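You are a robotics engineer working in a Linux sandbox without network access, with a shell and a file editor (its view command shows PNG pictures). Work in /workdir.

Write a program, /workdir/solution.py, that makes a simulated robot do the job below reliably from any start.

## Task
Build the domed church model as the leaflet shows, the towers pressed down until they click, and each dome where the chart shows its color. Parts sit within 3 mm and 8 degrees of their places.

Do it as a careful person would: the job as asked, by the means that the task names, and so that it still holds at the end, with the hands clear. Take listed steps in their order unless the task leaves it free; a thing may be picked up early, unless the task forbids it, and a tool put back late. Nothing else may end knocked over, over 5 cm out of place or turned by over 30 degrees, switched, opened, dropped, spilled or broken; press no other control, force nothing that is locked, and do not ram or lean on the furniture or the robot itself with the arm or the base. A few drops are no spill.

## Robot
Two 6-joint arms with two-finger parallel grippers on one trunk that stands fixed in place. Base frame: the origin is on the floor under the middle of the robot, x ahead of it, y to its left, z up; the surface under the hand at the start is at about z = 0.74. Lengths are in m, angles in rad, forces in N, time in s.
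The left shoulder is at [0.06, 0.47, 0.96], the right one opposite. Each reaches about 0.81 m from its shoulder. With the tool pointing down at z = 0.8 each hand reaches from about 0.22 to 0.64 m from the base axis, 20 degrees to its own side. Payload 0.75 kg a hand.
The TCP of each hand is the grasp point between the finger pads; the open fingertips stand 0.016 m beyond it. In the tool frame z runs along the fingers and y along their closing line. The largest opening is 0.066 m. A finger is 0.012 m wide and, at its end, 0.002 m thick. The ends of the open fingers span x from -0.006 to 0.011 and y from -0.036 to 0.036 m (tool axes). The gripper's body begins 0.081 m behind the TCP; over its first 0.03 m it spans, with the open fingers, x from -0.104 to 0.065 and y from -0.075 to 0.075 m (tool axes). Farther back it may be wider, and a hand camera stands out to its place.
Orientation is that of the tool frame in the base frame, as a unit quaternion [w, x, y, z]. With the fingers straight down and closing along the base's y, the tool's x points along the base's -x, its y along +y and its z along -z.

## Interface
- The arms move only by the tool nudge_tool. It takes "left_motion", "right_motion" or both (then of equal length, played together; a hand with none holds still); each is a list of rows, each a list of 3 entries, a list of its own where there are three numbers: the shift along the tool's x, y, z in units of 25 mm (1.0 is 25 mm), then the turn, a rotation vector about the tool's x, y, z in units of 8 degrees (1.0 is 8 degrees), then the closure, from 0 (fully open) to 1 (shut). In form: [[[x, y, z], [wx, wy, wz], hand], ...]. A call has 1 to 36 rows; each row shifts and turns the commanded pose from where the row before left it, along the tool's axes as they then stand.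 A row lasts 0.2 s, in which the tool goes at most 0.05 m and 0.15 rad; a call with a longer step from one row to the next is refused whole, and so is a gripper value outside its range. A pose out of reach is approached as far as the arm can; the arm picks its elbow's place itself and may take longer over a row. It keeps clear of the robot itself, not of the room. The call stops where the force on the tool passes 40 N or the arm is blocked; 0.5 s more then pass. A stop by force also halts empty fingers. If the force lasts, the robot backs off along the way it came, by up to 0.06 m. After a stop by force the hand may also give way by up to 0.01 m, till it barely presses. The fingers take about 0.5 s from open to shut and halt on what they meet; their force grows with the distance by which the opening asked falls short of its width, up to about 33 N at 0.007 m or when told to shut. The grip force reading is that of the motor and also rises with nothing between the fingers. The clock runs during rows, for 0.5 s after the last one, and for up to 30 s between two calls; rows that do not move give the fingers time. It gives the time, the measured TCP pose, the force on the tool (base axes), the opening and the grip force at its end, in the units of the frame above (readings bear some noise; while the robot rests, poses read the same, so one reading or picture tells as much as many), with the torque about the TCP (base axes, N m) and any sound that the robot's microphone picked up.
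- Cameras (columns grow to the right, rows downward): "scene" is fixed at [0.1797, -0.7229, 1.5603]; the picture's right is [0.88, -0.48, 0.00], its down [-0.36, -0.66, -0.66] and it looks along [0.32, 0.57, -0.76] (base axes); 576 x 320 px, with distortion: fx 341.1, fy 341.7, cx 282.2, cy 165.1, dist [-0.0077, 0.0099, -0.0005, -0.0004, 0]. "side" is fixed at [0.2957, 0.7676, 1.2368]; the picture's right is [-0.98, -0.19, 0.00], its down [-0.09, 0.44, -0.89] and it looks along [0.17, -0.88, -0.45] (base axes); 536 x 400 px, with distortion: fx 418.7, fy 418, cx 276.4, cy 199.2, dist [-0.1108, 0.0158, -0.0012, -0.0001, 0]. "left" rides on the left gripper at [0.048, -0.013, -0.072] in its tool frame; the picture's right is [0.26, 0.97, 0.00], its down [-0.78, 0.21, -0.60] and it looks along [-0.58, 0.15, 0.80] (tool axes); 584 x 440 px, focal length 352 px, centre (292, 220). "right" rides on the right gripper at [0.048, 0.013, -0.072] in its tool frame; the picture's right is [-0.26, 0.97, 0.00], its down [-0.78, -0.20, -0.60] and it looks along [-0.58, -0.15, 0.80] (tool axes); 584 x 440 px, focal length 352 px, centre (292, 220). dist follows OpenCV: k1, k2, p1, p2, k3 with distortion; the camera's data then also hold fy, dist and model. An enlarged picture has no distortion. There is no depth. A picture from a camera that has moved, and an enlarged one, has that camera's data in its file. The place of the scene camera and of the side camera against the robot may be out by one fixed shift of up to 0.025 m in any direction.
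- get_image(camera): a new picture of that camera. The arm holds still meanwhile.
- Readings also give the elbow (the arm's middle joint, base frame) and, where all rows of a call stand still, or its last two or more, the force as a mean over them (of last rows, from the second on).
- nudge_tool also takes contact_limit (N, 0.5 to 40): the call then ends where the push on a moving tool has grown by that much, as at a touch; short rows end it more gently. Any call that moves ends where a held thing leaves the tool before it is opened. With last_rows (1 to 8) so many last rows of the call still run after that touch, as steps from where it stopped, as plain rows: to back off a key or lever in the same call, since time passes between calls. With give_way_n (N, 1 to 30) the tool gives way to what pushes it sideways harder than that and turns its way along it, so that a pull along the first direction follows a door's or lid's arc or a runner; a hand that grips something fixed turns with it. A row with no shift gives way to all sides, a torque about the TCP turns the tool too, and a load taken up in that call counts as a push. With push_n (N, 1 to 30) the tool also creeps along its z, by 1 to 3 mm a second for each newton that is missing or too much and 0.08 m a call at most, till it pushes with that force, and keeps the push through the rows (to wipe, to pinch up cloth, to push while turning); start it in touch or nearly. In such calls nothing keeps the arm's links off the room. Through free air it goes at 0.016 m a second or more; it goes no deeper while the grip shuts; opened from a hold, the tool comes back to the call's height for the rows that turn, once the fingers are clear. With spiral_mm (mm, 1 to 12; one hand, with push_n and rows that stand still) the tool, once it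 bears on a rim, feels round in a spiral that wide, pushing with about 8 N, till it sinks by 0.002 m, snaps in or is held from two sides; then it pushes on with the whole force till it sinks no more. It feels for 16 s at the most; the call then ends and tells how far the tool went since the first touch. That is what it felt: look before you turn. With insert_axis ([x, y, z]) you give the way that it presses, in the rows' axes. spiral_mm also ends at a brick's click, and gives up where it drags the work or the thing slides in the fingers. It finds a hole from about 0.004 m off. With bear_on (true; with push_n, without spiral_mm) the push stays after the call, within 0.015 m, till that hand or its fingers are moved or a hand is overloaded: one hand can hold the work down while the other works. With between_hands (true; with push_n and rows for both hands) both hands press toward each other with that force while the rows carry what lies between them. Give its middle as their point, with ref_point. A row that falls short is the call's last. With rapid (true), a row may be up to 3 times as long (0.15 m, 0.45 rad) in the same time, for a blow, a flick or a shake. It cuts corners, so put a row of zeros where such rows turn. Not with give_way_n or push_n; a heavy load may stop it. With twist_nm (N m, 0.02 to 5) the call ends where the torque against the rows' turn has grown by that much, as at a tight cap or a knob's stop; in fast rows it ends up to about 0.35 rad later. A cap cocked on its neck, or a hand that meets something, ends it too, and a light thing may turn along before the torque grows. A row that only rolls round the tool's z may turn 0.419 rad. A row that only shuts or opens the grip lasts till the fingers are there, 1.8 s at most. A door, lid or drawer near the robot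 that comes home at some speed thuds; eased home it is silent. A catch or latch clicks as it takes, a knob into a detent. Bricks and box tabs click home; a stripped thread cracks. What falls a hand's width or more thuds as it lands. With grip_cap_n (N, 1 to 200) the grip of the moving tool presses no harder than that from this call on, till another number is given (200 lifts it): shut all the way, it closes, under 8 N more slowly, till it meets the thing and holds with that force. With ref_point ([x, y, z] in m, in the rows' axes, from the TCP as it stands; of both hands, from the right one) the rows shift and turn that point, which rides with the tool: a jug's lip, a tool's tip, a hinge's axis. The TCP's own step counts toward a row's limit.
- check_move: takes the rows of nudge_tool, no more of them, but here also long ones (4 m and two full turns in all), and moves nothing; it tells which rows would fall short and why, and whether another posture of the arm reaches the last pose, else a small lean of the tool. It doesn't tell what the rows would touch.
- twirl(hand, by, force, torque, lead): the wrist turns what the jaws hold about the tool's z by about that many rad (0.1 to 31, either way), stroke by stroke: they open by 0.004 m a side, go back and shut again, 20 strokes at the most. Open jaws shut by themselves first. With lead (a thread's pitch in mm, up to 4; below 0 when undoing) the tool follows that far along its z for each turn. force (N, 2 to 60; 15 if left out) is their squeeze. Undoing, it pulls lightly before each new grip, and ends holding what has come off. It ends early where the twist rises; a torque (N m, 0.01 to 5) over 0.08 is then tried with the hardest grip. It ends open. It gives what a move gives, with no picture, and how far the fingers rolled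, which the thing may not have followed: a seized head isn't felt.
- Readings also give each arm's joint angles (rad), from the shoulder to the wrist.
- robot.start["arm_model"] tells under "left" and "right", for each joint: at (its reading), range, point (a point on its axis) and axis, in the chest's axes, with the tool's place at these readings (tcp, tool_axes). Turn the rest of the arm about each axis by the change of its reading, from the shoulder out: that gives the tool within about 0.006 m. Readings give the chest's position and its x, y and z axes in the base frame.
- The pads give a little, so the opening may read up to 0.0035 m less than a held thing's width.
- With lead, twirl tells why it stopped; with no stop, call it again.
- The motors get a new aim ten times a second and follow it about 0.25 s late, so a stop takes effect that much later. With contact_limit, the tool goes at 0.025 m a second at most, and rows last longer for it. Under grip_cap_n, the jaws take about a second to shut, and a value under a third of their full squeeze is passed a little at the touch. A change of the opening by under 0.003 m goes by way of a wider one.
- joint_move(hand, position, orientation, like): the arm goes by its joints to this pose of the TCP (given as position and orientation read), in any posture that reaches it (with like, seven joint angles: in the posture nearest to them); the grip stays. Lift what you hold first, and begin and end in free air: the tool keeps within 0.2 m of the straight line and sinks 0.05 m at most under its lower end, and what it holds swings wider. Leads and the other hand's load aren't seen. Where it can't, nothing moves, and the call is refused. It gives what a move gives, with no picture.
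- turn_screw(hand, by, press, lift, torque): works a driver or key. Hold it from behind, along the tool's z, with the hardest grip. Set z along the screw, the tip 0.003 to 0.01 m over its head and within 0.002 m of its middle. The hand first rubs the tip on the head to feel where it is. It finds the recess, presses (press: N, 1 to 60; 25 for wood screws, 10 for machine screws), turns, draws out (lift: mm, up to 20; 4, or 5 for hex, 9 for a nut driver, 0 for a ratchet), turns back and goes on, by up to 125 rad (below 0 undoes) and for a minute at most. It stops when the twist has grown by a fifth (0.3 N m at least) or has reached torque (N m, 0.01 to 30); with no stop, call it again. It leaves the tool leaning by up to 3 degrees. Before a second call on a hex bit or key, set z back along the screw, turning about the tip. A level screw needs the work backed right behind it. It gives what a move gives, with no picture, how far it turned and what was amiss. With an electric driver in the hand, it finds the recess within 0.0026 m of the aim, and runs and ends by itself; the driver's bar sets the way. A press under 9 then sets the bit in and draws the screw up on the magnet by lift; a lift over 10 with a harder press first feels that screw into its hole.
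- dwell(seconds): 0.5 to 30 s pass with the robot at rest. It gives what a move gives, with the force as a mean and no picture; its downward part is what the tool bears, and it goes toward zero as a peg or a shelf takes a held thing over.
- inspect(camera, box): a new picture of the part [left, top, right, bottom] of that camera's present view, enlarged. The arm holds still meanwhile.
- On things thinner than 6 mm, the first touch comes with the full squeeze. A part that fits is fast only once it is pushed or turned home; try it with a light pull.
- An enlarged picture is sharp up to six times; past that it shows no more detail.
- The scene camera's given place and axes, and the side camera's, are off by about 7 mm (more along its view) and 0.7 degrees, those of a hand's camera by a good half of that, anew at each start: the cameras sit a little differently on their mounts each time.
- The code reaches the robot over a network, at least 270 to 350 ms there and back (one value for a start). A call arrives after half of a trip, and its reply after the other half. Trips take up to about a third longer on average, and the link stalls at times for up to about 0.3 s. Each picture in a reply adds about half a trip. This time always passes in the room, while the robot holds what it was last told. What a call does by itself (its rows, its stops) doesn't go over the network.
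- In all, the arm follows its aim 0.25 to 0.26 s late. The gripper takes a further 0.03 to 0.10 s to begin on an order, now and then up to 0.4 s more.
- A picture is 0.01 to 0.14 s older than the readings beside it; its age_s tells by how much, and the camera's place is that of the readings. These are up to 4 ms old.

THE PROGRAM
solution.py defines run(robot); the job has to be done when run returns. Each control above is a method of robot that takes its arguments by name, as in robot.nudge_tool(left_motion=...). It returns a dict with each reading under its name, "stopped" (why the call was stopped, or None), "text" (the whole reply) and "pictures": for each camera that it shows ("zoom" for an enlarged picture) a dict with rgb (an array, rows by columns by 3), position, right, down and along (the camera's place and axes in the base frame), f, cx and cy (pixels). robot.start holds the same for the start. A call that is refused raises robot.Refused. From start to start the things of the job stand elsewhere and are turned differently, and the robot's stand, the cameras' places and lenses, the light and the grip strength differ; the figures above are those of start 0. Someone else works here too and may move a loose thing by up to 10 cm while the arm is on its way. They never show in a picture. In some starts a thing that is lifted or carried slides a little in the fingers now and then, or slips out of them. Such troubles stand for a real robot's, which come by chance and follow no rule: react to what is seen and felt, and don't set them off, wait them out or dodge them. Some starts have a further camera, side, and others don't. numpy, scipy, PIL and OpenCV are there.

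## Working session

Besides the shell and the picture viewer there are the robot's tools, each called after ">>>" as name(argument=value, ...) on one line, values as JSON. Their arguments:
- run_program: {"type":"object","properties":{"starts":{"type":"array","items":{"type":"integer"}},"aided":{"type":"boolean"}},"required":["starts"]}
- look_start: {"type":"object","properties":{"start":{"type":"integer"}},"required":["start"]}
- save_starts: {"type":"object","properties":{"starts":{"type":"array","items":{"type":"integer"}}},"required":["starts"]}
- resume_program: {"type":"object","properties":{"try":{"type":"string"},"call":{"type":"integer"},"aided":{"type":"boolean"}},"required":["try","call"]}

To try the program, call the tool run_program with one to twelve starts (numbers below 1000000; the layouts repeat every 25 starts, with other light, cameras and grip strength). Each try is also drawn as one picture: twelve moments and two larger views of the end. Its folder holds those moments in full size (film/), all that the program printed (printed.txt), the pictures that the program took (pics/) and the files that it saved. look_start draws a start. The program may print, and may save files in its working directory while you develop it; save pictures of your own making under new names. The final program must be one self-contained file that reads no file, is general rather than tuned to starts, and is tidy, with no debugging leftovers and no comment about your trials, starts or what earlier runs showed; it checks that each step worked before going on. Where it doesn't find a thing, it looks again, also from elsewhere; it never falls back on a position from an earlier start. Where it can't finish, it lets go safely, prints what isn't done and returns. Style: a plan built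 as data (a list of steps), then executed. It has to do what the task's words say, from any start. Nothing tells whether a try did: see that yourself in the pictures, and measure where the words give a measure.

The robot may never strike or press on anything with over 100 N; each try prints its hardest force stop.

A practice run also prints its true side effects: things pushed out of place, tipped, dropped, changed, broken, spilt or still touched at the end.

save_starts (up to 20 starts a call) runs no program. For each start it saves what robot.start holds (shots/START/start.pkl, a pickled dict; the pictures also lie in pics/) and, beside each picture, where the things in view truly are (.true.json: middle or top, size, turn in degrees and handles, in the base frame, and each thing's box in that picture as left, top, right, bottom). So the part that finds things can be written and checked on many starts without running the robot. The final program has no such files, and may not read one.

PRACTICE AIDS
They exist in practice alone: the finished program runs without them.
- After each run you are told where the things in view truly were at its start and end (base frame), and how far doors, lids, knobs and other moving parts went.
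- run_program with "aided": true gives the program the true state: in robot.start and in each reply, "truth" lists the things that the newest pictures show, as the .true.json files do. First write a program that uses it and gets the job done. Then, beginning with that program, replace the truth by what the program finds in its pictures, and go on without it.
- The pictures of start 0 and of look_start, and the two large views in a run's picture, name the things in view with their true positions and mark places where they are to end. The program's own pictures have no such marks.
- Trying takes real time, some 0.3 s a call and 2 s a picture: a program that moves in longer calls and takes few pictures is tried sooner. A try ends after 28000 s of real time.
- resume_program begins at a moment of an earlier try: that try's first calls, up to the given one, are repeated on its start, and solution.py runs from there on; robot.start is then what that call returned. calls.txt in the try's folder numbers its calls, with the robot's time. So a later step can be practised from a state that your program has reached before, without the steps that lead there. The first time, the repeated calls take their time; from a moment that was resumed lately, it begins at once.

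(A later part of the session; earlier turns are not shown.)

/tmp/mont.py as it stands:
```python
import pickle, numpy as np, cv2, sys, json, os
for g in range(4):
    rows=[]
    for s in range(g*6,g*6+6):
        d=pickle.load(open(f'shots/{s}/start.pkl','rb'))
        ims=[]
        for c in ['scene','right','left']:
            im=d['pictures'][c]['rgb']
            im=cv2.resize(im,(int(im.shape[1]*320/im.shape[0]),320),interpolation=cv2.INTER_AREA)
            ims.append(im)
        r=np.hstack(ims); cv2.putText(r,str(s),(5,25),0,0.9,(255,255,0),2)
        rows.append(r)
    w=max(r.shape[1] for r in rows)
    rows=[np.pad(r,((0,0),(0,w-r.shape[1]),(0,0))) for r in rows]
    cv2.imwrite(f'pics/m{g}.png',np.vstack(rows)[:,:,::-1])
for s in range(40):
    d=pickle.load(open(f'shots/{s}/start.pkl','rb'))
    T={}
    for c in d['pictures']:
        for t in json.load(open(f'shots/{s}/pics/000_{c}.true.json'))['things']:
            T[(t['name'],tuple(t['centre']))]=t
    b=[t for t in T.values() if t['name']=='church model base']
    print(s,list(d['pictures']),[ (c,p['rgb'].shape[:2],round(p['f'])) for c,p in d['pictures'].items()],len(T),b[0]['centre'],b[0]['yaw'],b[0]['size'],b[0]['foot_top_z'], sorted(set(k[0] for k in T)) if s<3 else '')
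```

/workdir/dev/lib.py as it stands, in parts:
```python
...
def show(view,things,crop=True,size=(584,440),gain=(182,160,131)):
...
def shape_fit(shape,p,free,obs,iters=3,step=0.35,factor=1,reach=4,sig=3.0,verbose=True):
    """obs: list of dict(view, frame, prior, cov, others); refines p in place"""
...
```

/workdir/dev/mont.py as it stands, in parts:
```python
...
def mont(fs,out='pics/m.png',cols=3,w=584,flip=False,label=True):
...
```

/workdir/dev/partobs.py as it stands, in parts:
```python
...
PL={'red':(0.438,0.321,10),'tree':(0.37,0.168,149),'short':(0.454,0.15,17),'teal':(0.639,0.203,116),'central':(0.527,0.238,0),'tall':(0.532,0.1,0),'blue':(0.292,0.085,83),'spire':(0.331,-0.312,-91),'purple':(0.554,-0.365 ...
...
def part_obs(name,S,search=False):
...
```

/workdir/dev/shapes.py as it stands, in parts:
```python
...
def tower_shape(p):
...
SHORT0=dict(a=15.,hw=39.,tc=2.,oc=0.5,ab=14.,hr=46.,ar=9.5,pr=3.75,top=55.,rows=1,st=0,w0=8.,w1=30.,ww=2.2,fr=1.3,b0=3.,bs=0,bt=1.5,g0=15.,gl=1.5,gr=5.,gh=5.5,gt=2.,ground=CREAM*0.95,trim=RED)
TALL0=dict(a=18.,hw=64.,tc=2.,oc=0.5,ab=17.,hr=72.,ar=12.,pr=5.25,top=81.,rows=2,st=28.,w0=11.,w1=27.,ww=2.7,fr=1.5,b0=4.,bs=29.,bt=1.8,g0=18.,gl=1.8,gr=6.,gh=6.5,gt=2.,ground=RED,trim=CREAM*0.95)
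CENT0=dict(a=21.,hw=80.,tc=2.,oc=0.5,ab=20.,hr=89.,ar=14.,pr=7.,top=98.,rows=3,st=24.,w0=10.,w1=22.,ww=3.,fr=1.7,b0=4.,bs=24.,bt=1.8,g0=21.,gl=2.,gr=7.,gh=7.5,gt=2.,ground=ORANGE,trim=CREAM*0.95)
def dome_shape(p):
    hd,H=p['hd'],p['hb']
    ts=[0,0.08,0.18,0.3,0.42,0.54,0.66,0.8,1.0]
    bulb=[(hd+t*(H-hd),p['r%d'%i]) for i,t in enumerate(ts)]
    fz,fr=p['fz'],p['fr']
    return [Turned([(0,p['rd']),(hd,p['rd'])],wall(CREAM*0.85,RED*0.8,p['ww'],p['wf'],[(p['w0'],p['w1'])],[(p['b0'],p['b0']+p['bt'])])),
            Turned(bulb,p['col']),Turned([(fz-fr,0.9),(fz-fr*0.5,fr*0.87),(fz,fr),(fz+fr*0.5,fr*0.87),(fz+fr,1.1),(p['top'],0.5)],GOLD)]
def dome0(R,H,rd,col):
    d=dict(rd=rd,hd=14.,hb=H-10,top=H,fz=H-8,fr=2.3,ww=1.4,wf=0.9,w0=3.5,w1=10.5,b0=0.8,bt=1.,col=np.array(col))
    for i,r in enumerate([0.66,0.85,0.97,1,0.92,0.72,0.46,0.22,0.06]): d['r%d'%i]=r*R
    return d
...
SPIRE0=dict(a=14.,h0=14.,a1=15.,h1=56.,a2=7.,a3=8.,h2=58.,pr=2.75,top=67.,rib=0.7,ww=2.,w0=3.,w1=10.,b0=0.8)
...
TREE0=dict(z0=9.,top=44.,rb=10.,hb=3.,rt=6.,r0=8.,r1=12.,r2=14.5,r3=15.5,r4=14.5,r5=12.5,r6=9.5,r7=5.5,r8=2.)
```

```bash
cd /workdir && cat dev/shapes.py dev/lib.py dev/base0.py dev/partobs.py dev/mont.py
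```

```text
# parametric shapes for fitting (development only)
CREAM=np.array([1.27,1.31,1.35]); DARK=np.array([0.26,0.26,0.28]); RED=np.array([1.0,0.40,0.36]); GREEN=np.array([0.43,0.72,0.68])
GREY=np.array([0.82,0.88,1.0]); ORANGE=np.array([1.2,0.68,0.38]); GOLD=np.array([1.0,0.8,0.3]); BLACK=np.array([0.2,0.2,0.22])
BASE0=dict(cx=17.,cy=8.,deck=36.,half=97.,slab=2.,over=1.5,plinth=12.,pitch=70.,top=46.,r0=7.5,r1=6.,r2=4.5,tx=-107.,ty=-96.,tr=3.,th=9.,sw=25.,sd=22.,wp=14.,w0=16.,w1=28.,ww=2.5)
def base_shape(p):
    cx,cy,h=p['cx'],p['cy'],p['half']-p['over']
    def across(P):
        x,y=P[:,0]-cx,P[:,1]-cy
        return wrap(np.where(np.abs(x)>np.abs(y),y,x)+p.get('wo',0),p['wp'])
    S=[box((-127.5,127.5),(-116.5,116.5),(0,p['plinth']),GREY),
       box((cx-h,cx+h),(cy-h,cy+h),(p['plinth'],p['deck']-p['slab']),wall(RED*0.7,CREAM*0.7,p['ww'],1.2,[(p['w0'],p['w1'])],across=across)),
       box((cx-p['half'],cx+p['half']),(cy-p['half'],cy+p['half']),(p['deck']-p['slab'],p['deck']),GREEN)]
    for k in range(4):
        S.append(box((cx-p['sw'],cx+p['sw']),(cy-h-p['sd']*(4-k)/4,cy-h),(p['plinth'],p['plinth']+(p['deck']-p['slab']-p['plinth'])*(k+1)/4),CREAM*0.95))
    for i in (-1,0,1):
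        for j in (-1,0,1):
            S.append(peg(p['r%d'%(abs(i)+abs(j))],p['deck'],p['top'],(cx+i*p['pitch'],cy+j*p['pitch'])))
    S.append(peg(p['tr'],p['plinth'],p['plinth']+p['th'],(p['tx'],p['ty'])))
    return S
FING0=dict(zt=16.3,xa=-2.,xb=8.3,t=1.8,xc=-18.,xd=17.8,tb=21.8,yi=3.5,y0=0.)
def finger_shape(p):
    S=[]
    k=(16+60)/46
    for s in (-1,1):
        a=np.array([(p['xa'],p['y0'],p['zt']),(p['xb'],p['y0'],p['zt']),(p['xb'],p['t'],p['zt']),(p['xa'],p['t'],p['zt'])])
        b=np.array([(p['xc'],p['yi'],-30),(p['xd'],p['yi'],-30),(p['xd'],p['tb'],-30),(p['xc'],p['tb'],-30)])
        c=np.vstack([a,a+(b-a)*k])
        S.append(Block([(x,s*(y+WID[0]),z) for x,y,z in c],BLACK))
    return S
WID=[33.]
def tower_shape(p):
    a,hw=p['a'],p['hw']; rows=p['rows']; st=p['st']
    wins=[(p['w0']+k*st,p['w1']+k*st) for k in range(rows)]
    bands=[(p['b0']+k*p['bs'],p['b0']+k*p['bs']+p['bt']) for k in range(rows)]
    S=[octagon([(0,a),(hw-p['tc'],a)],wall(p['ground'],p['trim'],p['ww'],p['fr'],wins,bands)),
       octagon([(hw-p['tc'],a+p['oc']),(hw,a+p['oc'])],p['trim']),
       octagon([(hw,p['ab']),(p['hr'],p['ar'])],GREEN),peg(p['pr'],p['hr'],p['top'])]
    arc=np.linspace(0,np.pi,7)
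    for k in range(8):
        c=[(p['g0']-p['gl']*np.sin(t)-d,p['gr']*np.cos(t),hw+p['gh']*np.sin(t)) for t in arc for d in (0,p['gt'])]
        S.append(Block(np.array(c)@rot(UP*k*np.pi/4).T,p['trim']))
    return S
SHORT0=dict(a=15.,hw=39.,tc=2.,oc=0.5,ab=14.,hr=46.,ar=9.5,pr=3.75,top=55.,rows=1,st=0,w0=8.,w1=30.,ww=2.2,fr=1.3,b0=3.,bs=0,bt=1.5,g0=15.,gl=1.5,gr=5.,gh=5.5,gt=2.,ground=CREAM*0.95,trim=RED)
TALL0=dict(a=18.,hw=64.,tc=2.,oc=0.5,ab=17.,hr=72.,ar=12.,pr=5.25,top=81.,rows=2,st=28.,w0=11.,w1=27.,ww=2.7,fr=1.5,b0=4.,bs=29.,bt=1.8,g0=18.,gl=1.8,gr=6.,gh=6.5,gt=2.,ground=RED,trim=CREAM*0.95)
CENT0=dict(a=21.,hw=80.,tc=2.,oc=0.5,ab=20.,hr=89.,ar=14.,pr=7.,top=98.,rows=3,st=24.,w0=10.,w1=22.,ww=3.,fr=1.7,b0=4.,bs=24.,bt=1.8,g0=21.,gl=2.,gr=7.,gh=7.5,gt=2.,ground=ORANGE,trim=CREAM*0.95)
def dome_shape(p):
    hd,H=p['hd'],p['hb']
    ts=[0,0.08,0.18,0.3,0.42,0.54,0.66,0.8,1.0]
    bulb=[(hd+t*(H-hd),p['r%d'%i]) for i,t in enumerate(ts)]
    fz,fr=p['fz'],p['fr']
    return [Turned([(0,p['rd']),(hd,p['rd'])],wall(CREAM*0.85,RED*0.8,p['ww'],p['wf'],[(p['w0'],p['w1'])],[(p['b0'],p['b0']+p['bt'])])),
            Turned(bulb,p['col']),Turned([(fz-fr,0.9),(fz-fr*0.5,fr*0.87),(fz,fr),(fz+fr*0.5,fr*0.87),(fz+fr,1.1),(p['top'],0.5)],GOLD)]
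def dome0(R,H,rd,col):
    d=dict(rd=rd,hd=14.,hb=H-10,top=H,fz=H-8,fr=2.3,ww=1.4,wf=0.9,w0=3.5,w1=10.5,b0=0.8,bt=1.,col=np.array(col))
    for i,r in enumerate([0.66,0.85,0.97,1,0.92,0.72,0.46,0.22,0.06]): d['r%d'%i]=r*R
    return d
def spire_shape(p):
    def paint(P):
        c=np.tile(RED*0.9,(len(P),1)); half=np.hypot(P[:,0],P[:,1])*np.sin(np.pi/8)
        c[np.abs(across_flat(P))>half-p['rib']]=CREAM*0.95
        return c
    return [octagon([(0,p['a']),(p['h0'],p['a'])],wall(CREAM*0.9,RED,p['ww'],1.1,[(p['w0'],p['w1'])],[(p['b0'],p['b0']+1.1)])),
            octagon([(p['h0'],p['a1']),(p['h1'],p['a2'])],paint),octagon([(p['h1'],p['a3']),(p['h2'],p['a3'])],CREAM),peg(p['pr'],p['h2'],p['top'])]
SPIRE0=dict(a=14.,h0=14.,a1=15.,h1=56.,a2=7.,a3=8.,h2=58.,pr=2.75,top=67.,rib=0.7,ww=2.,w0=3.,w1=10.,b0=0.8)
def tree_shape(p):
    zs=[p['z0'],12,16,21,27,33,38,42,p['top']]
    return [Turned([(0,p['rb']),(p['hb'],p['rb']),(p['hb']+1,p['rt']),(p['z0'],p['rt'])],np.array([0.36,0.29,0.27])),Turned([(z,p['r%d'%i]) for i,z in enumerate(zs)],np.array([0.33,0.52,0.42]))]
TREE0=dict(z0=9.,top=44.,rb=10.,hb=3.,rt=6.,r0=8.,r1=12.,r2=14.5,r3=15.5,r4=14.5,r5=12.5,r6=9.5,r7=5.5,r8=2.)
import sys,os,pickle,time,glob,json
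sys.path.insert(0,'/workdir/dev')
for f in ['src/00_head.py','src/10_solids.py','src/30_vision.py','src/40_kinematics.py','dev/shapes.py']:
    exec(compile(open('/workdir/'+f).read(),f,'exec'))
np.set_printoptions(precision=3,suppress=True,linewidth=200)
from mont import mont
def cam_frame(P): 
    R=np.array([P['right'],P['down'],P['along']]).T; u,s,vt=np.linalg.svd(R)
    return pose(P['position'],u@vt)
def tool_frame(r,h):
    q=r[h+'_orientation']; return pose(r[h+'_position'],Rotation.from_quat([q[1],q[2],q[3],q[0]]).as_matrix())
def table_colour(rgb,ref=None):
    a=rgb[::3,::3].reshape(-1,3).astype(float)+1
    l=np.log(a); c=np.c_[l[:,0]-l[:,1],l[:,2]-l[:,1]]
    m=(a[:,1]>90)
    c0=np.median(c[m],0) if ref is None else np.log(ref[[0,2]]/ref[1])
    for w in (0.06,0.04,0.03):
        k=m&(np.abs(c-c0).max(1)<w)
        if k.sum()<30: return ref
        c0=np.median(c[k],0)
    return np.median(a[k],0)
def make_view(P,white,half=0.5):
    h,w=P['rgb'].shape[:2]
    return View((P['rgb']/white).astype(np.float32),Lens(P['f'],P['cx']-half,P['cy']-half,w,h),cam_frame(P))
def show(view,things,crop=True,size=(584,440),gain=(182,160,131)):
    "picture with drawn edges, and the drawing"
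    lens=view.lens
    if crop:
        lo,hi=lens.window(np.vstack([carry(things[0][1],s.corners*MM) for s in things[0][0]]),10)
        c=(lo+hi)/2; k=min(size[0]/(hi-lo)[0],size[1]/(hi-lo)[1])
    else: c=lens.size/2; k=size[0]/lens.size[0]
    M=np.array([[k,0,size[0]/2-k*c[0]],[0,k,size[1]/2-k*c[1]]])
    im=cv2.warpAffine(view.colour,M,size,flags=cv2.INTER_CUBIC)
    L=Lens(lens.f*k,*(M@np.r_[lens.centre,1]),*size)
    d=draw(L,list(things)+view.foreground,view.frame[2,:3])
    u=lambda a:np.clip(a*gain,0,255).astype(np.uint8)[:,:,::-1].copy()
    a,b=u(im),u(d.colour)
    e=cv2.Canny(b,40,80)>0
    o=a.copy(); o[e]=(255,255,0)
    return a,o,b
def draw_ss(lens,things,up,ss=2):
    L=Lens(lens.f*ss,*((lens.centre+0.5)*ss-0.5),*(lens.size*ss))
    return cv2.resize(draw(L,things,up).colour,tuple(lens.size),interpolation=cv2.INTER_AREA)
def shape_fit(shape,p,free,obs,iters=3,step=0.35,factor=1,reach=4,sig=3.0,verbose=True):
    """obs: list of dict(view, frame, prior, cov, others); refines p in place"""
    for it in range(iters):
        H=np.eye(len(free))/sig**2; g=np.zeros(len(free)); sc=[]
        for o in obs:
            q={**p,**o.get('p',{})}; WID[0]=o.get('w',33.); S=shape(q)
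            SS=[(shape({**q,k:p[k]+step}),shape({**q,k:p[k]-step})) for k in free]
            v=o['view']; oth=o.get('others',[]); fac=o.get('factor',factor)
            f=v.fit([(S,np.eye(4))],o.get('prior',o['frame']),o['cov'],oth,levels=(2*fac,fac),start=o['frame'],reach=4); o['frame']=f.frame; sc.append(f.score); o['score']=f.score
            lens,low,d=v.sketch(fac,[(S,f.frame)],oth,8); e=find_edges(lens,d,[0],most=2500)
            L,image=v.level(fac); sh,lk=match_edges(L,image,e,reach)
            px=lens.project(e.points); J=[]
            for a,b in SS:
                da=features(draw_ss(lens,[(a,f.frame)]+oth+v.foreground,v.frame[2,:3])-draw_ss(lens,[(b,f.frame)]+oth+v.foreground,v.frame[2,:3]),1.0)
                wh=(px[:,None]+np.arange(-PROFILE,PROFILE+1)[None,:,None]*e.normals[:,None]).astype(np.float32)
                val=cv2.remap(da,wh,None,cv2.INTER_LINEAR)
                J.append(-(val*e.profiles/2).sum((1,2))/((e.profiles/2)**2).sum((1,2))/(2*step))
            J=np.array(J).T; Jp=edge_jacobian(L,e,f.frame[:3,3])
            w=np.clip((lk-0.45)/0.45,0,1)**2*np.exp(-0.5*(sh/(2.0 if it<iters-1 else 1.2))**2); w=w/(w.sum(1,keepdims=True)+0.3)/20
            A=np.c_[Jp,J]; Ht=(A.T*w.sum(1))@A; gt=A.T@(w*sh).sum(1)
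            I=np.linalg.inv(o['cov']); Ht[:6,:6]+=I; gt[:6]+=I@twist_between(f.frame,o.get('prior',f.frame))
            K=Ht[6:,:6]@np.linalg.inv(Ht[:6,:6]); H+=Ht[6:,6:]-K@Ht[:6,6:]; g+=gt[6:]-K@gt[:6]
        d=np.linalg.solve(H,g); sd=np.sqrt(np.diag(np.linalg.inv(H)))
        for k,x in zip(free,d): p[k]+=x
        if verbose: print('score',np.mean(sc).round(3),'max step',np.abs(d).max().round(2))
    if verbose: print(' '.join(f'{k}={p[k]:.2f}({s:.2f})' for k,s in zip(free,sd)))

def get_cal(run):
    B,out=pickle.load(open(f'dev/cal_{run}.pkl','rb')); st=pickle.load(open(f'shots/{run.split("start")[1]}/start.pkl','rb'))
    c=Calibration(st); c.stands=[B]
    c.sightings=[Sighting(o['h'],read_joints(o['r'],o['h']),o['cam']@inverse(c.given_mount[o['h']]),Fit(*o['fit']),0) for o in out]
    c.solve(8); return c
def true_cam(c,h,r,P): return c.true_tool(h,read_joints(r,h),read_camera(P)@inverse(c.given_mount[h]))@c.mount[h]
import numpy as np, pickle, time, os, sys
from scipy.spatial.transform import Rotation as Rot
np.set_printoptions(precision=4, suppress=True, linewidth=200)
def quat_R(q): return Rot.from_quat([q[1],q[2],q[3],q[0]]).as_matrix()
def R_quat(R):
    q=Rot.from_matrix(R).as_quat(); return [float(q[3]),float(q[0]),float(q[1]),float(q[2])]
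DOWN=np.diag([-1.,1,-1])
def Rz(a): return Rot.from_euler('z',a).as_matrix()
def Ry(a): return Rot.from_euler('y',a).as_matrix()
def Rx(a): return Rot.from_euler('x',a).as_matrix()
def rows_to(p0,R0,p1,R1,grip,step=0.04,turn=0.13,n=None):
    rv=Rot.from_matrix(R0.T@R1).as_rotvec()
    if n is None: n=max(1,int(np.ceil(max(np.linalg.norm(p1-p0)/step,np.linalg.norm(rv)/turn))))
    rows=[];R=R0
    for i in range(n):
        rows.append([(R.T@(p1-p0)/n/0.025).tolist(),(rv/n/np.radians(8)).tolist(),float(grip)])
        R=R@Rot.from_rotvec(rv/n).as_matrix()
    return rows
def pose(r,h): return np.array(r[h+'_position']),quat_R(r[h+'_orientation'])
SH={'left':np.array([0.06,0.47,0.96]),'right':np.array([0.06,-0.47,0.96])}
L1,A1,L2,L3=np.hypot(0.3,0.05955),np.arctan2(0.05955,0.3),0.3,0.1997
def fk(h,q):
    # q: azimuth, shoulder, elbow, roll, pitch, spin
    R=Rz(q[0])@Ry(q[1]); e=SH[h]+R@np.array([0.05955,0,0.3])
    R=R@Ry(q[2]); w=e+R[:,2]*L2
    R=R@Rz(q[3])@Ry(q[4])@Rz(q[5])
    return w+R[:,2]*L3,R
def ik(h,p,R):
    w=p-R[:,2]*L3-SH[h]; az=np.arctan2(w[1],w[0]); r=np.hypot(w[0],w[1]); d=np.hypot(r,w[2])
    c=(d*d-L1*L1-L2*L2)/(2*L1*L2)
    if abs(c)>1: return None
    b=np.arccos(c); a=np.arctan2(r,w[2])-np.arctan2(L2*np.sin(b),L1+L2*c)
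    q1=a-A1; q2=b+A1
    M=(Rz(az)@Ry(q1+q2)).T@R
    return np.array([az,q1,q2,np.arctan2(M[1,2],M[0,2]),np.arccos(M[2,2]),np.arctan2(M[2,1],-M[2,0])])
def tool(yaw,lean): return Rz(yaw)@Ry(-lean)@DOWN
class Arm:
    def __init__(s,robot,h):
        s.robot,s.h=robot,h; s.r=robot.start; s.p,s.R=pose(s.r,h); s.g=0
    def go(s,p,R,g=None,n=None,hold=0,step=0.04,**kw):
        if g is not None: s.g=g
        rows=rows_to(s.p,s.R,np.array(p),R,s.g,n=n,step=step)+[[[0,0,0],[0,0,0],s.g]]*hold
        s.r=s.robot.nudge_tool(**{s.h+'_motion':rows},**kw); s.p,s.R=np.array(p),R
        return s.r
    def path(s,poses,**kw):
        rows=[]
        for p,R in poses:
            rows+=rows_to(s.p,s.R,np.array(p),R,s.g); s.p,s.R=np.array(p),R
        s.r=s.robot.nudge_tool(**{s.h+'_motion':rows},**kw); return s.r
    def meas(s): return pose(s.r,s.h)
    def dq(s): return ik(s.h,*s.meas())-ik(s.h,s.p,s.R)
def cam_in_tool(r,h):
    p,R=pose(r,h); c=r['pictures'][h]
    return R.T@(np.array(c['position'])-p), R.T@np.array([c['right'],c['down'],c['along']]).T
def slim(r): return {k:v for k,v in r.items() if k not in('text',)}
def jpath(a,p,R,n=None):
    "move by a straight line in joint space"
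    q0=ik(a.h,a.p,a.R); q1=ik(a.h,p,R)
    q1[5]=(q1[5]+np.pi)%(2*np.pi)-np.pi
    n=int(max(np.linalg.norm(p-a.p)/0.03,np.abs(q1-q0).max()/0.08,np.linalg.norm(Rot.from_matrix(R@a.R.T).as_rotvec())/0.1))+1
    P=[fk(a.h,q0+(q1-q0)*(i+1)/n) for i in range(n)]
    rows=[]
    for pp,RR in P:
        rows+=rows_to(a.p,a.R,pp,RR,a.g); a.p,a.R=pp,RR
    rows+=[[[0,0,0],[0,0,0],a.g]]*2
    for i in range(0,len(rows),36): a.r=a.robot.nudge_tool(**{a.h+'_motion':rows[i:i+36]})
    return a.r
c=get_cal('009_start0')
st,log=pickle.load(open('runs/010_start0/log.pkl','rb'))
Bt=upright([0.461,-0.094,0.74],-np.pi/2); G=c.stands[0]@inverse(Bt)
PL={'red':(0.438,0.321,10),'tree':(0.37,0.168,149),'short':(0.454,0.15,17),'teal':(0.639,0.203,116),'central':(0.527,0.238,0),'tall':(0.532,0.1,0),'blue':(0.292,0.085,83),'spire':(0.331,-0.312,-91),'purple':(0.554,-0.365,155),'gold':(0.639,-0.266,-56),'orange':(0.429,-0.267,4),'pink':(0.295,-0.129,76),'short2':(0.27,-0.225,158)}
def table_cov(v,xy=0.003,yaw=0.1):
    A=turned_axes(v.frame[:3,:3].T); return A@spread([xy,xy,0.0004],[0.002,0.002,yaw])@A.T
def part_obs(name,S,search=False):
    out=[]
    for h,nm,r,g,z in log:
        if nm!=name: continue
        P=g['pictures'][h]; w=table_colour(P['rgb'],table_colour(st['pictures'][h]['rgb'])); Z=z['pictures']['zoom']
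        v=make_view(Z,table_colour(Z['rgb'],w)); v.frame=true_cam(c,h,r,Z)
        x,y,a=PL[name]; best=None
        for da in ((0,11,22,34) if search else (0,)):
            T=inverse(v.frame)@G@upright([x,y,0.74],(a+da)*DEG); T=inverse(v.frame)@upright(np.r_[(v.frame@T)[:2,3],0.74],yaw_of(v.frame@T))
            f=v.fit([(S,np.eye(4))],T,table_cov(v,0.01 if search else 0.003),levels=(8,8,4,4,2) if search else (4,2))
            if best is None or f.score>best[0].score: best=f,T
        W=v.frame@best[0].frame; print(name,best[0].score.round(2),(inverse(G)@W)[:3,3]*1000,round(yaw_of(W)/DEG))
        out.append(dict(view=v,frame=best[0].frame,prior=inverse(v.frame)@upright(np.r_[W[:2,3],0.74],yaw_of(W)),cov=table_cov(v),factor=2))
    return out
def unwrap(o,a,H,k=6,faces=1.0):
    v=o['view']; eye=inverse(o['frame'])[:3,3]; ang=np.round(np.arctan2(eye[1],eye[0])/(np.pi/4))*np.pi/4
    ys,zs=np.meshgrid(np.arange(-12*k,12*k)/k,np.arange(H*k,0,-1)/k)
    P=np.stack([np.full_like(ys,a),ys,zs],-1)@rot(UP*ang).T
    im=cv2.remap(v.colour,v.lens.project(carry(o['frame'],P*MM)).astype(np.float32),None,cv2.INTER_LINEAR)
    im=np.clip(im*(220,200,170),0,255).astype(np.uint8)[:,:,::-1].copy()
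    for z in range(0,H,5):
        cv2.line(im,(0,(H-z)*k),(14 if z%10==0 else 7,(H-z)*k),(255,255,0))
        if z%10==0: cv2.putText(im,str(z),(14,(H-z)*k),0,0.4,(255,255,0))
    return im
import cv2,glob,numpy as np,sys
def mont(fs,out='pics/m.png',cols=3,w=584,flip=False,label=True):
    ims=[]
    for f in fs:
        im=cv2.imread(f) if isinstance(f,str) else f
        if flip: im=im[::-1,::-1]
        im=cv2.resize(im,(w,int(w*440/584)),interpolation=cv2.INTER_AREA).copy()
        if label and isinstance(f,str): cv2.putText(im,f.split('/')[-1][:-4],(3,14),0,0.5,(0,255,255),1)
        ims.append(im)
    while len(ims)%cols: ims.append(ims[0]*0)
    cv2.imwrite(out,np.vstack([np.hstack(ims[i:i+cols]) for i in range(0,len(ims),cols)]))
if __name__=='__main__':
    import argparse
    a=argparse.ArgumentParser(); a.add_argument('fs',nargs='+'); a.add_argument('-c',type=int,default=3); a.add_argument('-w',type=int,default=584); a.add_argument('-f',action='store_true'); a.add_argument('-o',default='pics/m.png')
    a=a.parse_args(); mont(a.fs,a.o,a.c,a.w,a.f)
```

View /workdir/start0/pics/000_scene.png

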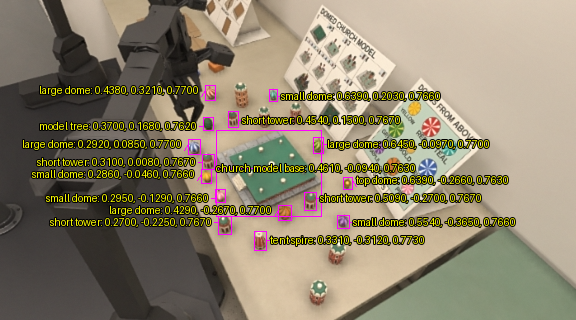

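```bash
cd /workdir && ls start0/pics shots/0 shots/0/pics runs/010_start0 runs/010_start0/pics | head -120; cat shots/0/pics/*scene*.true.json | head -c 3000; cat solution.py | tail -40
```

```text
runs/010_start0:
calls.txt
film
film.png
log.pkl
pics
printed.txt
solution.py

runs/010_start0/pics:
000_left.json
000_left.png
000_right.json
000_right.png
000_scene.json
000_scene.png
000_side.json
000_side.png
005_left.json
005_left.png
006_zoom.json
006_zoom.png
009_left.json
009_left.png
010_zoom.json
010_zoom.png
012_left.json
012_left.png
013_zoom.json
013_zoom.png
016_left.json
016_left.png
017_zoom.json
017_zoom.png
019_left.json
019_left.png
020_zoom.json
020_zoom.png
023_left.json
023_left.png
024_zoom.json
024_zoom.png
026_left.json
026_left.png
027_zoom.json
027_zoom.png
030_left.json
030_left.png
031_zoom.json
031_zoom.png
033_left.json
033_left.png
034_zoom.json
034_zoom.png
037_left.json
037_left.png
038_zoom.json
038_zoom.png
041_left.json
041_left.png
042_zoom.json
042_zoom.png
045_left.json
045_left.png
046_zoom.json
046_zoom.png
048_left.json
048_left.png
049_zoom.json
049_zoom.png
052_left.json
052_left.png
053_zoom.json
053_zoom.png
055_left.json
055_left.png
057_zoom.json
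057_zoom.png
061_right.json
061_right.png
062_zoom.json
062_zoom.png
065_right.json
065_right.png
066_zoom.json
066_zoom.png
068_right.json
068_right.png
069_zoom.json
069_zoom.png
072_right.json
072_right.png
073_zoom.json
073_zoom.png
076_right.json
076_right.png
077_zoom.json
077_zoom.png
079_right.json
079_right.png
080_zoom.json
080_zoom.png
083_right.json
083_right.png
084_zoom.json
084_zoom.png
086_right.json
086_right.png
087_zoom.json
087_zoom.png
090_right.json
090_right.png
091_zoom.json
091_zoom.png
093_right.json
093_right.png
094_zoom.json
094_zoom.png
097_right.json
097_right.png
{"time_s": 0.0, "things": [{"name": "church model base", "centre": [0.461, -0.094, 0.763], "size": [0.255, 0.233, 0.046], "yaw": -90.0, "tilt": 0, "foot_top_z": [0.74, 0.786], "box": [216, 130, 321, 216]}, {"name": "small dome", "centre": [0.286, -0.046, 0.766], "size": [0.029, 0.029, 0.052], "yaw": 122.0, "tilt": 0, "foot_top_z": [0.74, 0.792], "box": [201, 169, 211, 183]}, {"name": "small dome", "centre": [0.639, 0.203, 0.766], "size": [0.029, 0.029, 0.052], "yaw": 116.0, "tilt": 0, "foot_top_z": [0.74, 0.792], "box": [269, 89, 277, 101]}, {"name": "small dome", "centre": [0.554, -0.365, 0.766], "size": [0.029, 0.029, 0.052], "yaw": 155.0, "tilt": 0, "foot_top_z": [0.74, 0.792], "box": [337, 215, 349, 228]}, {"name": "small dome", "centre": [0.295, -0.129, 0.766], "size": [0.029, 0.029, 0.052], "yaw": 76.0, "tilt": 0, "foot_top_z": [0.74, 0.792], "box": [215, 189, 225, 202]}, {"name": "large dome", "centre": [0.438, 0.321, 0.77], "size": [0.036, 0.036, 0.06], "yaw": 10.0, "tilt": 0, "foot_top_z": [0.74, 0.8], "box": [205, 85, 215, 100]}, {"name": "large dome", "centre": [0.645, -0.097, 0.77], "size": [0.036, 0.036, 0.06], "yaw": 43.0, "tilt": 0, "foot_top_z": [0.74, 0.8], "box":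 [313, 137, 323, 153]}, {"name": "large dome", "centre": [0.292, 0.085, 0.77], "size": [0.036, 0.036, 0.06], "yaw": 83.0, "tilt": 0, "foot_top_z": [0.74, 0.8], "box": [188, 139, 200, 154]}, {"name": "large dome", "centre": [0.429, -0.267, 0.77], "size": [0.036, 0.036, 0.06], "yaw": 4.0, "tilt": 0, "foot_top_z": [0.74, 0.8], "box": [278, 205, 291, 220]}, {"name": "tent spire", "centre": [0.331, -0.312, 0.773], "size": [0.031, 0.031, 0.067], "yaw": -91.0, "tilt": 0, "foot_top_z": [0.74, 0.807], "box": [254, 231, 266, 250]}, {"name": "top dome", "centre": [0.639, -0.266, 0.763], "size": [0.023, 0.023, 0.046], "yaw": -56.0, "tilt": 0, "foot_top_z": [0.74, 0.786], "box": [343, 177, 352, 189]}, {"name": "model tree", "centre": [0.37, 0.168, 0.762], "size": [0.032, 0.032, 0.044], "yaw": 149.0, "tilt": 0, "foot_top_z": [0.74, 0.784], "box": [203, 117, 213, 130]}, {"name": "short tower", "centre": [0.454, 0.15, 0.767], "size": [0.031, 0.031, 0.055], "yaw": 17.0, "tilt": 0, "foot_top_z": [0.74, 0.795], "box": [228, 111, 238, 127]}, {"name": "short tower", "centre": [0.27, -0.225, 0.767], "size": [0.031, 0.031, 0.055], "yaw": 158.0, "tilt": 0, "foot_top_z": [0.74, 0.795], "box": [218, 216, 231, 234]}, {"name": "short tower", "centre": [0.31, 0.008, 0.767], "size": [0.031, 0.031, 0.055], "yaw": -88.0, "tilt": 0, "foot_top_z": [0.74, 0.795], "box": [202, 154, 214, 169]}, {"name": "short tower", "centre": [0.509, -0.27, 0.767], "size": [0.031, 0.031, 0.055], "yaw": 141.0, "tilt": 0, "foot_top_z": [0.74, 0.795], "box": [304, 192, 316, 210]}]}    rows=[]
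    for pp,RR in P:
        rows+=rows_to(a.p,a.R,pp,RR,a.g); a.p,a.R=pp,RR
    rows+=[[[0,0,0],[0,0,0],a.g]]*2
    for i in range(0,len(rows),36): a.r=a.robot.nudge_tool(**{a.h+'_motion':rows[i:i+36]})
    return a.r
def run(robot):
    arms={h:Arm(robot,h) for h in SH}; log=[]
    park={h:(np.array([0.3,0.5*s,1.05]),tool(0,0)) for h,s in(('left',1),('right',-1))}
    for h in arms: jpath(arms[h],*park[h])
    T=[('left','red',0.438,0.321,0.06),('left','tree',0.37,0.168,0.045),('left','short',0.454,0.15,0.055),('left','teal',0.639,0.203,0.052),('left','central',0.525,0.235,0.11),('left','tall',0.545,0.11,0.09),('left','blue',0.292,0.085,0.06),
       ('left','corner',0.365,0.01,0.04),
       ('right','spire',0.331,-0.312,0.067),('right','purple',0.554,-0.365,0.052),('right','gold',0.639,-0.266,0.046),('right','orange',0.429,-0.267,0.06),('right','pink',0.295,-0.129,0.052),('right','short2',0.27,-0.225,0.055),('right','steps',0.37,-0.11,0.04),('right','peg',0.47,-0.11,0.06)]
    last=None
    for h,name,x,y,H in T:
        a=arms[h]
        if last and last!=h: jpath(arms[last],*park[last])
        last=h
        ct,cR=cam_in_tool(robot.start,h)
        c=np.array([x,y,0.74+H/2]); az=np.arctan2(y-SH[h][1],x-SH[h][0])
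        for lean,dist in((0.35,0.27),(-0.1,0.22)):
            R=tool(az,lean); 
            d=(R@cR)@np.array([0,-0.15,1]); d/=np.linalg.norm(d)
            for k in range(30):
                p=c-d*(dist+0.01*k)-R@ct
                if p[2]>0.875: break
            q=ik(h,p,R)
            if q is None or q[2]>2.6: print('skip',name,lean); continue
            jpath(a,p,R)
            r=robot.get_image(camera=h); P=r['pictures'][h]
            v=np.array([P['right'],P['down'],P['along']])@(c-P['position']); u=v[:2]/v[2]*P['f']+[292,220]
            w=max(98,(H+0.035)/v[2]*P['f']*1.33)
            z=robot.inspect(camera=h,box=[float(u[0]-w/2),float(u[1]-w*0.377),float(u[0]+w/2),float(u[1]+w*0.377)])
            log.append((h,name,slim(a.r),slim(r),slim(z)))
    jpath(arms[last],*park[last])
    for h,a in arms.items():
        jpath(a,np.array([0.45,0.45*(1 if h=='left' else -1),0.95]),tool(0,0))
        for g in (0,0.3,0.5,0.7,1):
            a.go(a.p,a.R,g=g,hold=3); log.append((h,'fingers',slim(a.r),slim(robot.get_image(camera=h)),g)); print(g,a.r[h+'_width'],a.r[h+'_grip_force'])
    pickle.dump((slim(robot.start),log),open('log.pkl','wb'))
```

```bash
cd /workdir && cat > dev/t_shapes.py <<'EOF'
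exec(open('dev/lib.py').read()); exec(open('dev/partobs.py').read())
for k in PL:
    x,y,a=PL[k]; PL[k]=(x,y,a+22.5)
PL['tall']=(0.550,0.095,14); PL['central']=(0.527,0.231,5)
res={}; ims=[]
t=time.time()
for name,names,p,free in [('short',['short','short2'],dict(SHORT0),'a hw tc oc ab hr ar pr top w0 w1 ww fr b0 bt g0 gr gh gl'.split()),
  ('tall',['tall'],dict(TALL0,a=17.,hw=60.,ab=16.,hr=68.,top=77.,g0=17.),'a hw tc oc ab hr ar pr top st w0 w1 ww fr b0 bs bt g0 gr gh gl'.split()),
  ('central',['central'],dict(CENT0,a=20.5,hw=78.,hr=87.,top=96.,g0=20.5),'a hw tc oc ab hr ar pr top st w0 w1 ww fr b0 bs bt g0 gr gh gl'.split())]:
    obs=sum([part_obs(n,tower_shape(p)) for n in names],[])
    shape_fit(tower_shape,p,free,obs,iters=5)
    res[name]=p
    for o in obs[:2]: 
        a,b,d=show(o['view'],[(tower_shape(p),o['frame'])]); ims+=[a,d]
    print(time.time()-t)
pickle.dump(res,open('dev/tower_p.pkl','wb'))
mont(ims,cols=4,w=440,flip=True)
EOF
python dev/t_shapes.py
```

```text
short 0.3 [455.106 151.257 739.848] 39
short 0.43 [455.656 150.646 740.015] 39
short2 0.52 [ 269.107 -223.18   739.998] 180
score 0.427 max step 2.28
score 0.633 max step 1.31
score 0.683 max step 2.24
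score 0.697 max step 1.39
score 0.716 max step 0.34
a=14.19(0.12) hw=38.64(0.54) tc=2.60(0.64) oc=0.82(0.17) ab=14.25(0.23) hr=47.17(0.36) ar=10.55(0.14) pr=3.44(0.13) top=55.87(0.43) w0=9.33(0.64) w1=27.66(0.64) ww=2.63(0.49) fr=0.69(0.74) b0=6.50(0.52) bt=0.60(0.75) g0=14.11(0.34) gr=5.10(0.26) gh=6.30(0.53) gl=0.22(0.39)
9.460038423538208
tall 0.51 [549.342  95.671 739.828] 14
tall 0.46 [549.578  95.221 740.71 ] 14
score 0.493 max step 2.01
score 0.694 max step 1.1
score 0.681 max step 0.52
score 0.703 max step 0.4
score 0.729 max step 0.34
a=17.02(0.15) hw=59.10(0.85) tc=2.46(1.09) oc=0.82(0.36) ab=17.19(0.41) hr=67.85(0.52) ar=12.66(0.35) pr=4.86(0.23) top=76.86(0.58) st=26.24(0.68) w0=9.26(0.94) w1=24.25(0.81) ww=2.69(0.53) fr=1.31(0.89) b0=3.47(0.86) bs=28.11(0.68) bt=1.54(0.87) g0=17.01(0.77) gr=6.54(0.62) gh=6.24(0.92) gl=1.05(0.86)
15.06804633140564
central 0.55 [525.713 231.394 738.95 ] 5
central 0.61 [527.089 231.049 739.305] 5
score 0.571 max step 1.9
score 0.716 max step 0.61
score 0.739 max step 0.44
score 0.739 max step 0.41
score 0.737 max step 0.42
a=20.26(0.18) hw=75.72(0.83) tc=2.78(1.02) oc=0.89(0.41) ab=20.35(0.46) hr=85.40(0.95) ar=13.64(1.05) pr=6.99(0.25) top=92.89(0.66) st=22.92(0.43) w0=8.12(1.00) w1=20.27(0.89) ww=3.13(0.53) fr=1.57(0.93) b0=2.76(1.01) bs=22.41(0.48) bt=2.16(0.96) g0=20.22(0.67) gr=7.35(0.61) gh=5.91(0.94) gl=1.06(0.77)
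21.58603024482727
```

View /workdir/pics/m.png

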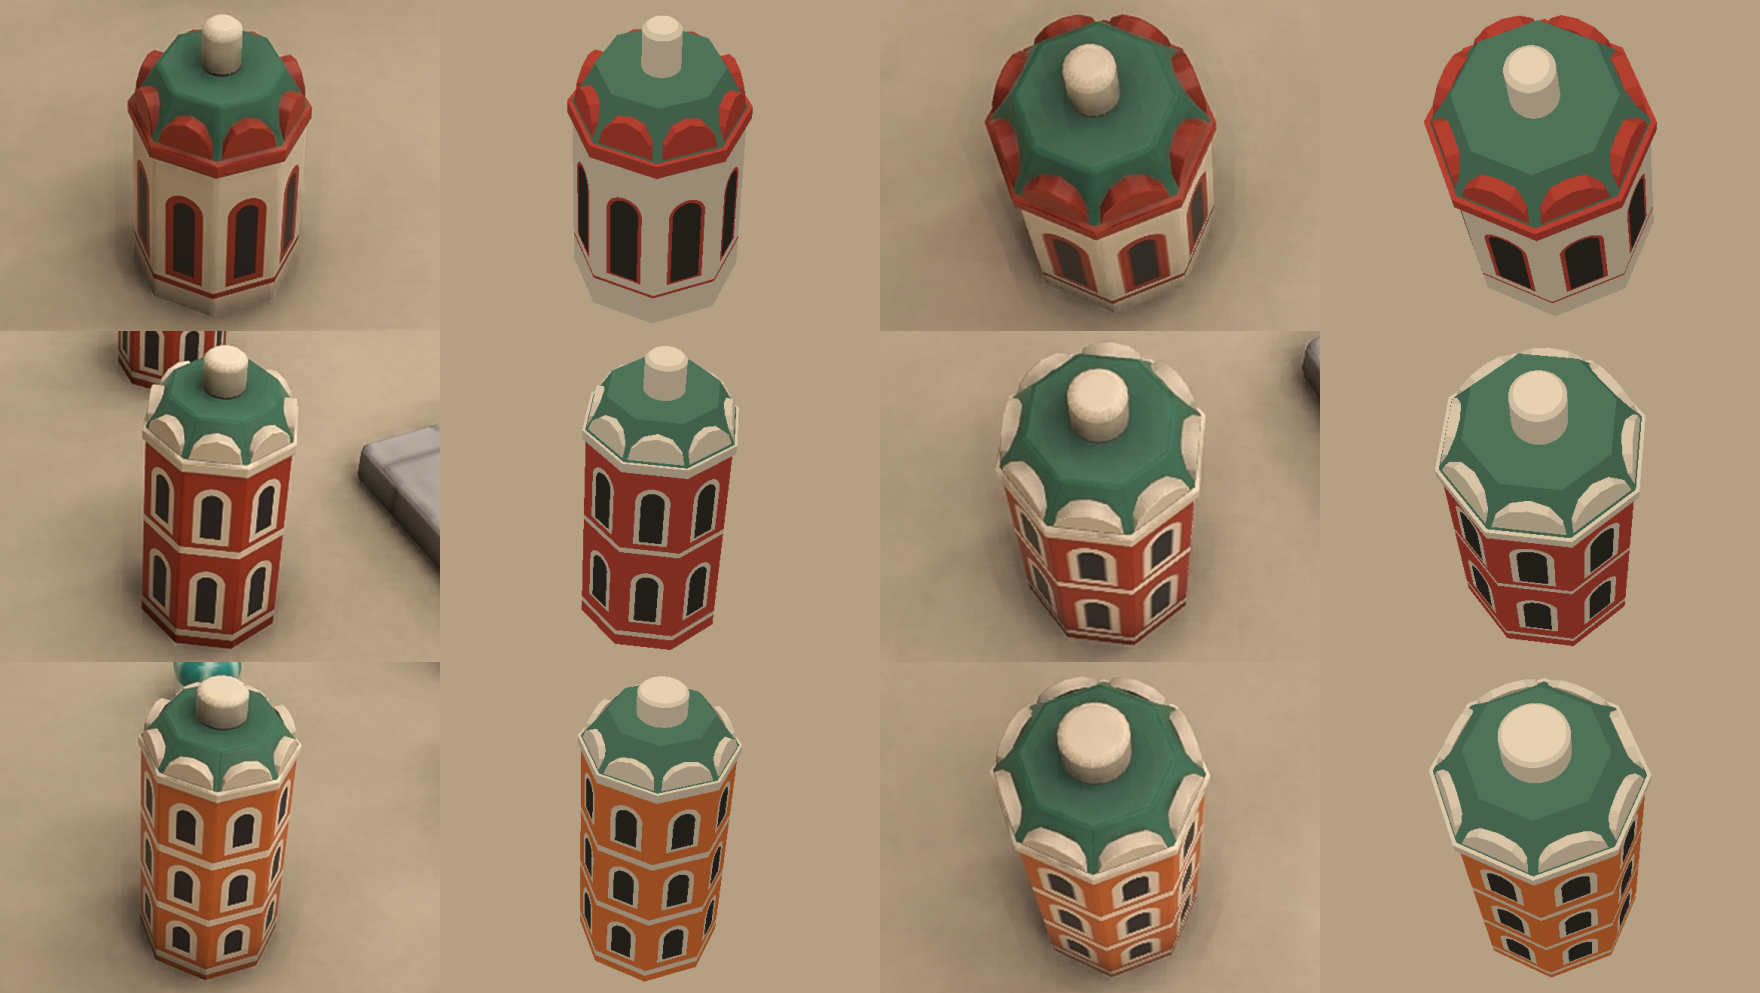

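```bash
cd /workdir && cat > dev/t_shapes2.py <<'EOF'
exec(open('dev/lib.py').read()); exec(open('dev/partobs.py').read())
for k in PL:
    x,y,a=PL[k]; PL[k]=(x,y,a+22.5)
res={}; ims=[]
COL=dict(purple=(.68,.48,.95),teal=(.25,.83,.9),blue=(.3,.5,1.07),pink=(1.19,.78,1.0),red=RED,orange=ORANGE,gold=GOLD)
rs='rd hd hb top fz fr w0 w1 ww b0 r0 r1 r2 r3 r4 r5 r6 r7 r8'.split()
for name,names,p in [('small',['teal','purple','pink'],dome0(14.5,52,9.5,COL['teal'])),('large',['red','blue','orange'],dome0(18,60,11.5,RED)),('top',['gold'],dome0(11.5,46,7.5,GOLD))]:
    obs=[]
    for n in names:
        oo=part_obs(n,dome_shape({**p,'col':np.array(COL[n])}))
        for o in oo: o['p']={'col':np.array(COL[n])}
        obs+=oo
    shape_fit(dome_shape,p,rs,obs,iters=4,sig=1.5)
    res[name]=p
    for o in obs[:4]: 
        a,b,d=show(o['view'],[(dome_shape({**p,**o['p']}),o['frame'])]); ims+=[a,d]
for name,shape,p,free in [('spire',spire_shape,dict(SPIRE0),'a h0 a1 h1 a2 a3 h2 pr top rib ww w0 w1 b0'.split()),('tree',tree_shape,dict(TREE0),'z0 top rb hb rt r0 r1 r2 r3 r4 r5 r6 r7 r8'.split())]:
    obs=part_obs(name,shape(p)); shape_fit(shape,p,free,obs,iters=4,sig=1.5); res[name]=p
    for o in obs[:2]: 
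        a,b,d=show(o['view'],[(shape(p),o['frame'])]); ims+=[a,d]
pickle.dump(res,open('dev/dome_p.pkl','wb'))
mont(ims,cols=6,w=320,flip=True)
EOF
python dev/t_shapes2.py
```

```text
teal 0.43 [641.354 202.489 740.334] 138
purple 0.48 [ 553.158 -365.505  740.147] 177
purple 0.39 [ 553.168 -365.276  739.928] 179
pink 0.42 [ 295.307 -127.249  740.099] 98
pink 0.33 [ 294.965 -127.041  740.228] 97
score 0.411 max step 0.84
score 0.476 max step 0.53
score 0.494 max step 0.49
score 0.489 max step 0.24
rd=9.46(0.20) hd=13.03(0.78) hb=42.32(0.90) top=51.41(1.06) fz=44.18(0.48) fr=2.44(0.15) w0=3.84(0.70) w1=10.21(0.58) ww=1.35(0.16) b0=1.87(0.68) r0=9.81(1.16) r1=11.85(0.61) r2=13.66(0.29) r3=14.20(0.23) r4=13.97(0.18) r5=11.92(0.44) r6=8.31(0.93) r7=4.00(0.88) r8=0.27(1.10)
red 0.33 [441.243 322.531 740.547] 33
red 0.28 [443.123 321.475 740.065] 31
blue 0.25 [293.744  87.26  740.657] 106
blue 0.27 [294.535  86.22  740.569] 109
orange 0.26 [ 427.925 -267.058  740.12 ] 26
orange 0.24 [ 428.702 -266.839  740.453] 24
score 0.278 max step 0.85
score 0.318 max step 0.7
score 0.322 max step 0.62
score 0.313 max step 0.24
rd=12.07(0.23) hd=13.20(0.81) hb=49.75(0.85) top=58.91(1.29) fz=52.18(0.51) fr=2.53(0.17) w0=4.02(0.71) w1=10.11(0.61) ww=1.88(0.20) b0=1.82(0.70) r0=11.88(1.50) r1=15.05(0.58) r2=17.51(0.26) r3=18.16(0.16) r4=17.18(0.20) r5=12.87(1.19) r6=10.36(0.54) r7=5.28(0.75) r8=0.89(0.84)
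gold 0.44 [ 638.286 -266.597  740.303] -35
score 0.436 max step 0.74
score 0.623 max step 0.25
score 0.672 max step 0.18
score 0.711 max step 0.14
rd=7.36(0.36) hd=13.59(1.10) hb=36.36(1.17) top=45.59(1.22) fz=38.15(0.76) fr=2.40(0.34) w0=3.56(1.09) w1=10.18(0.85) ww=0.98(0.27) b0=1.77(1.02) r0=7.59(1.50) r1=9.84(0.83) r2=10.94(0.50) r3=11.28(0.47) r4=10.92(0.49) r5=9.36(0.70) r6=5.37(1.50) r7=2.84(1.15) r8=0.51(1.31)
spire 0.66 [ 329.478 -311.051  739.942] -70
score 0.648 max step 0.63
score 0.741 max step 0.39
score 0.776 max step 0.24
score 0.776 max step 0.16
a=14.39(0.43) h0=15.42(1.13) a1=14.34(0.28) h1=55.51(1.26) a2=7.18(0.48) a3=7.86(0.24) h2=57.05(0.98) pr=3.25(0.36) top=66.94(1.19) rib=0.54(0.38) ww=2.59(0.79) w0=3.14(1.42) w1=10.51(1.42) b0=0.64(1.48)
tree 0.19 [371.028 170.316 740.097] 174
tree 0.19 [370.892 170.223 740.208] 177
score 0.197 max step 1.15
score 0.265 max step 0.73
score 0.342 max step 1.08
score 0.432 max step 0.41
z0=9.00(1.50) top=44.00(1.50) rb=11.65(0.37) hb=2.79(1.50) rt=6.32(1.50) r0=8.00(1.50) r1=14.28(0.45) r2=15.42(0.44) r3=16.72(0.22) r4=16.56(0.21) r5=14.68(0.33) r6=9.66(1.50) r7=5.50(1.50) r8=2.00(1.50)
```

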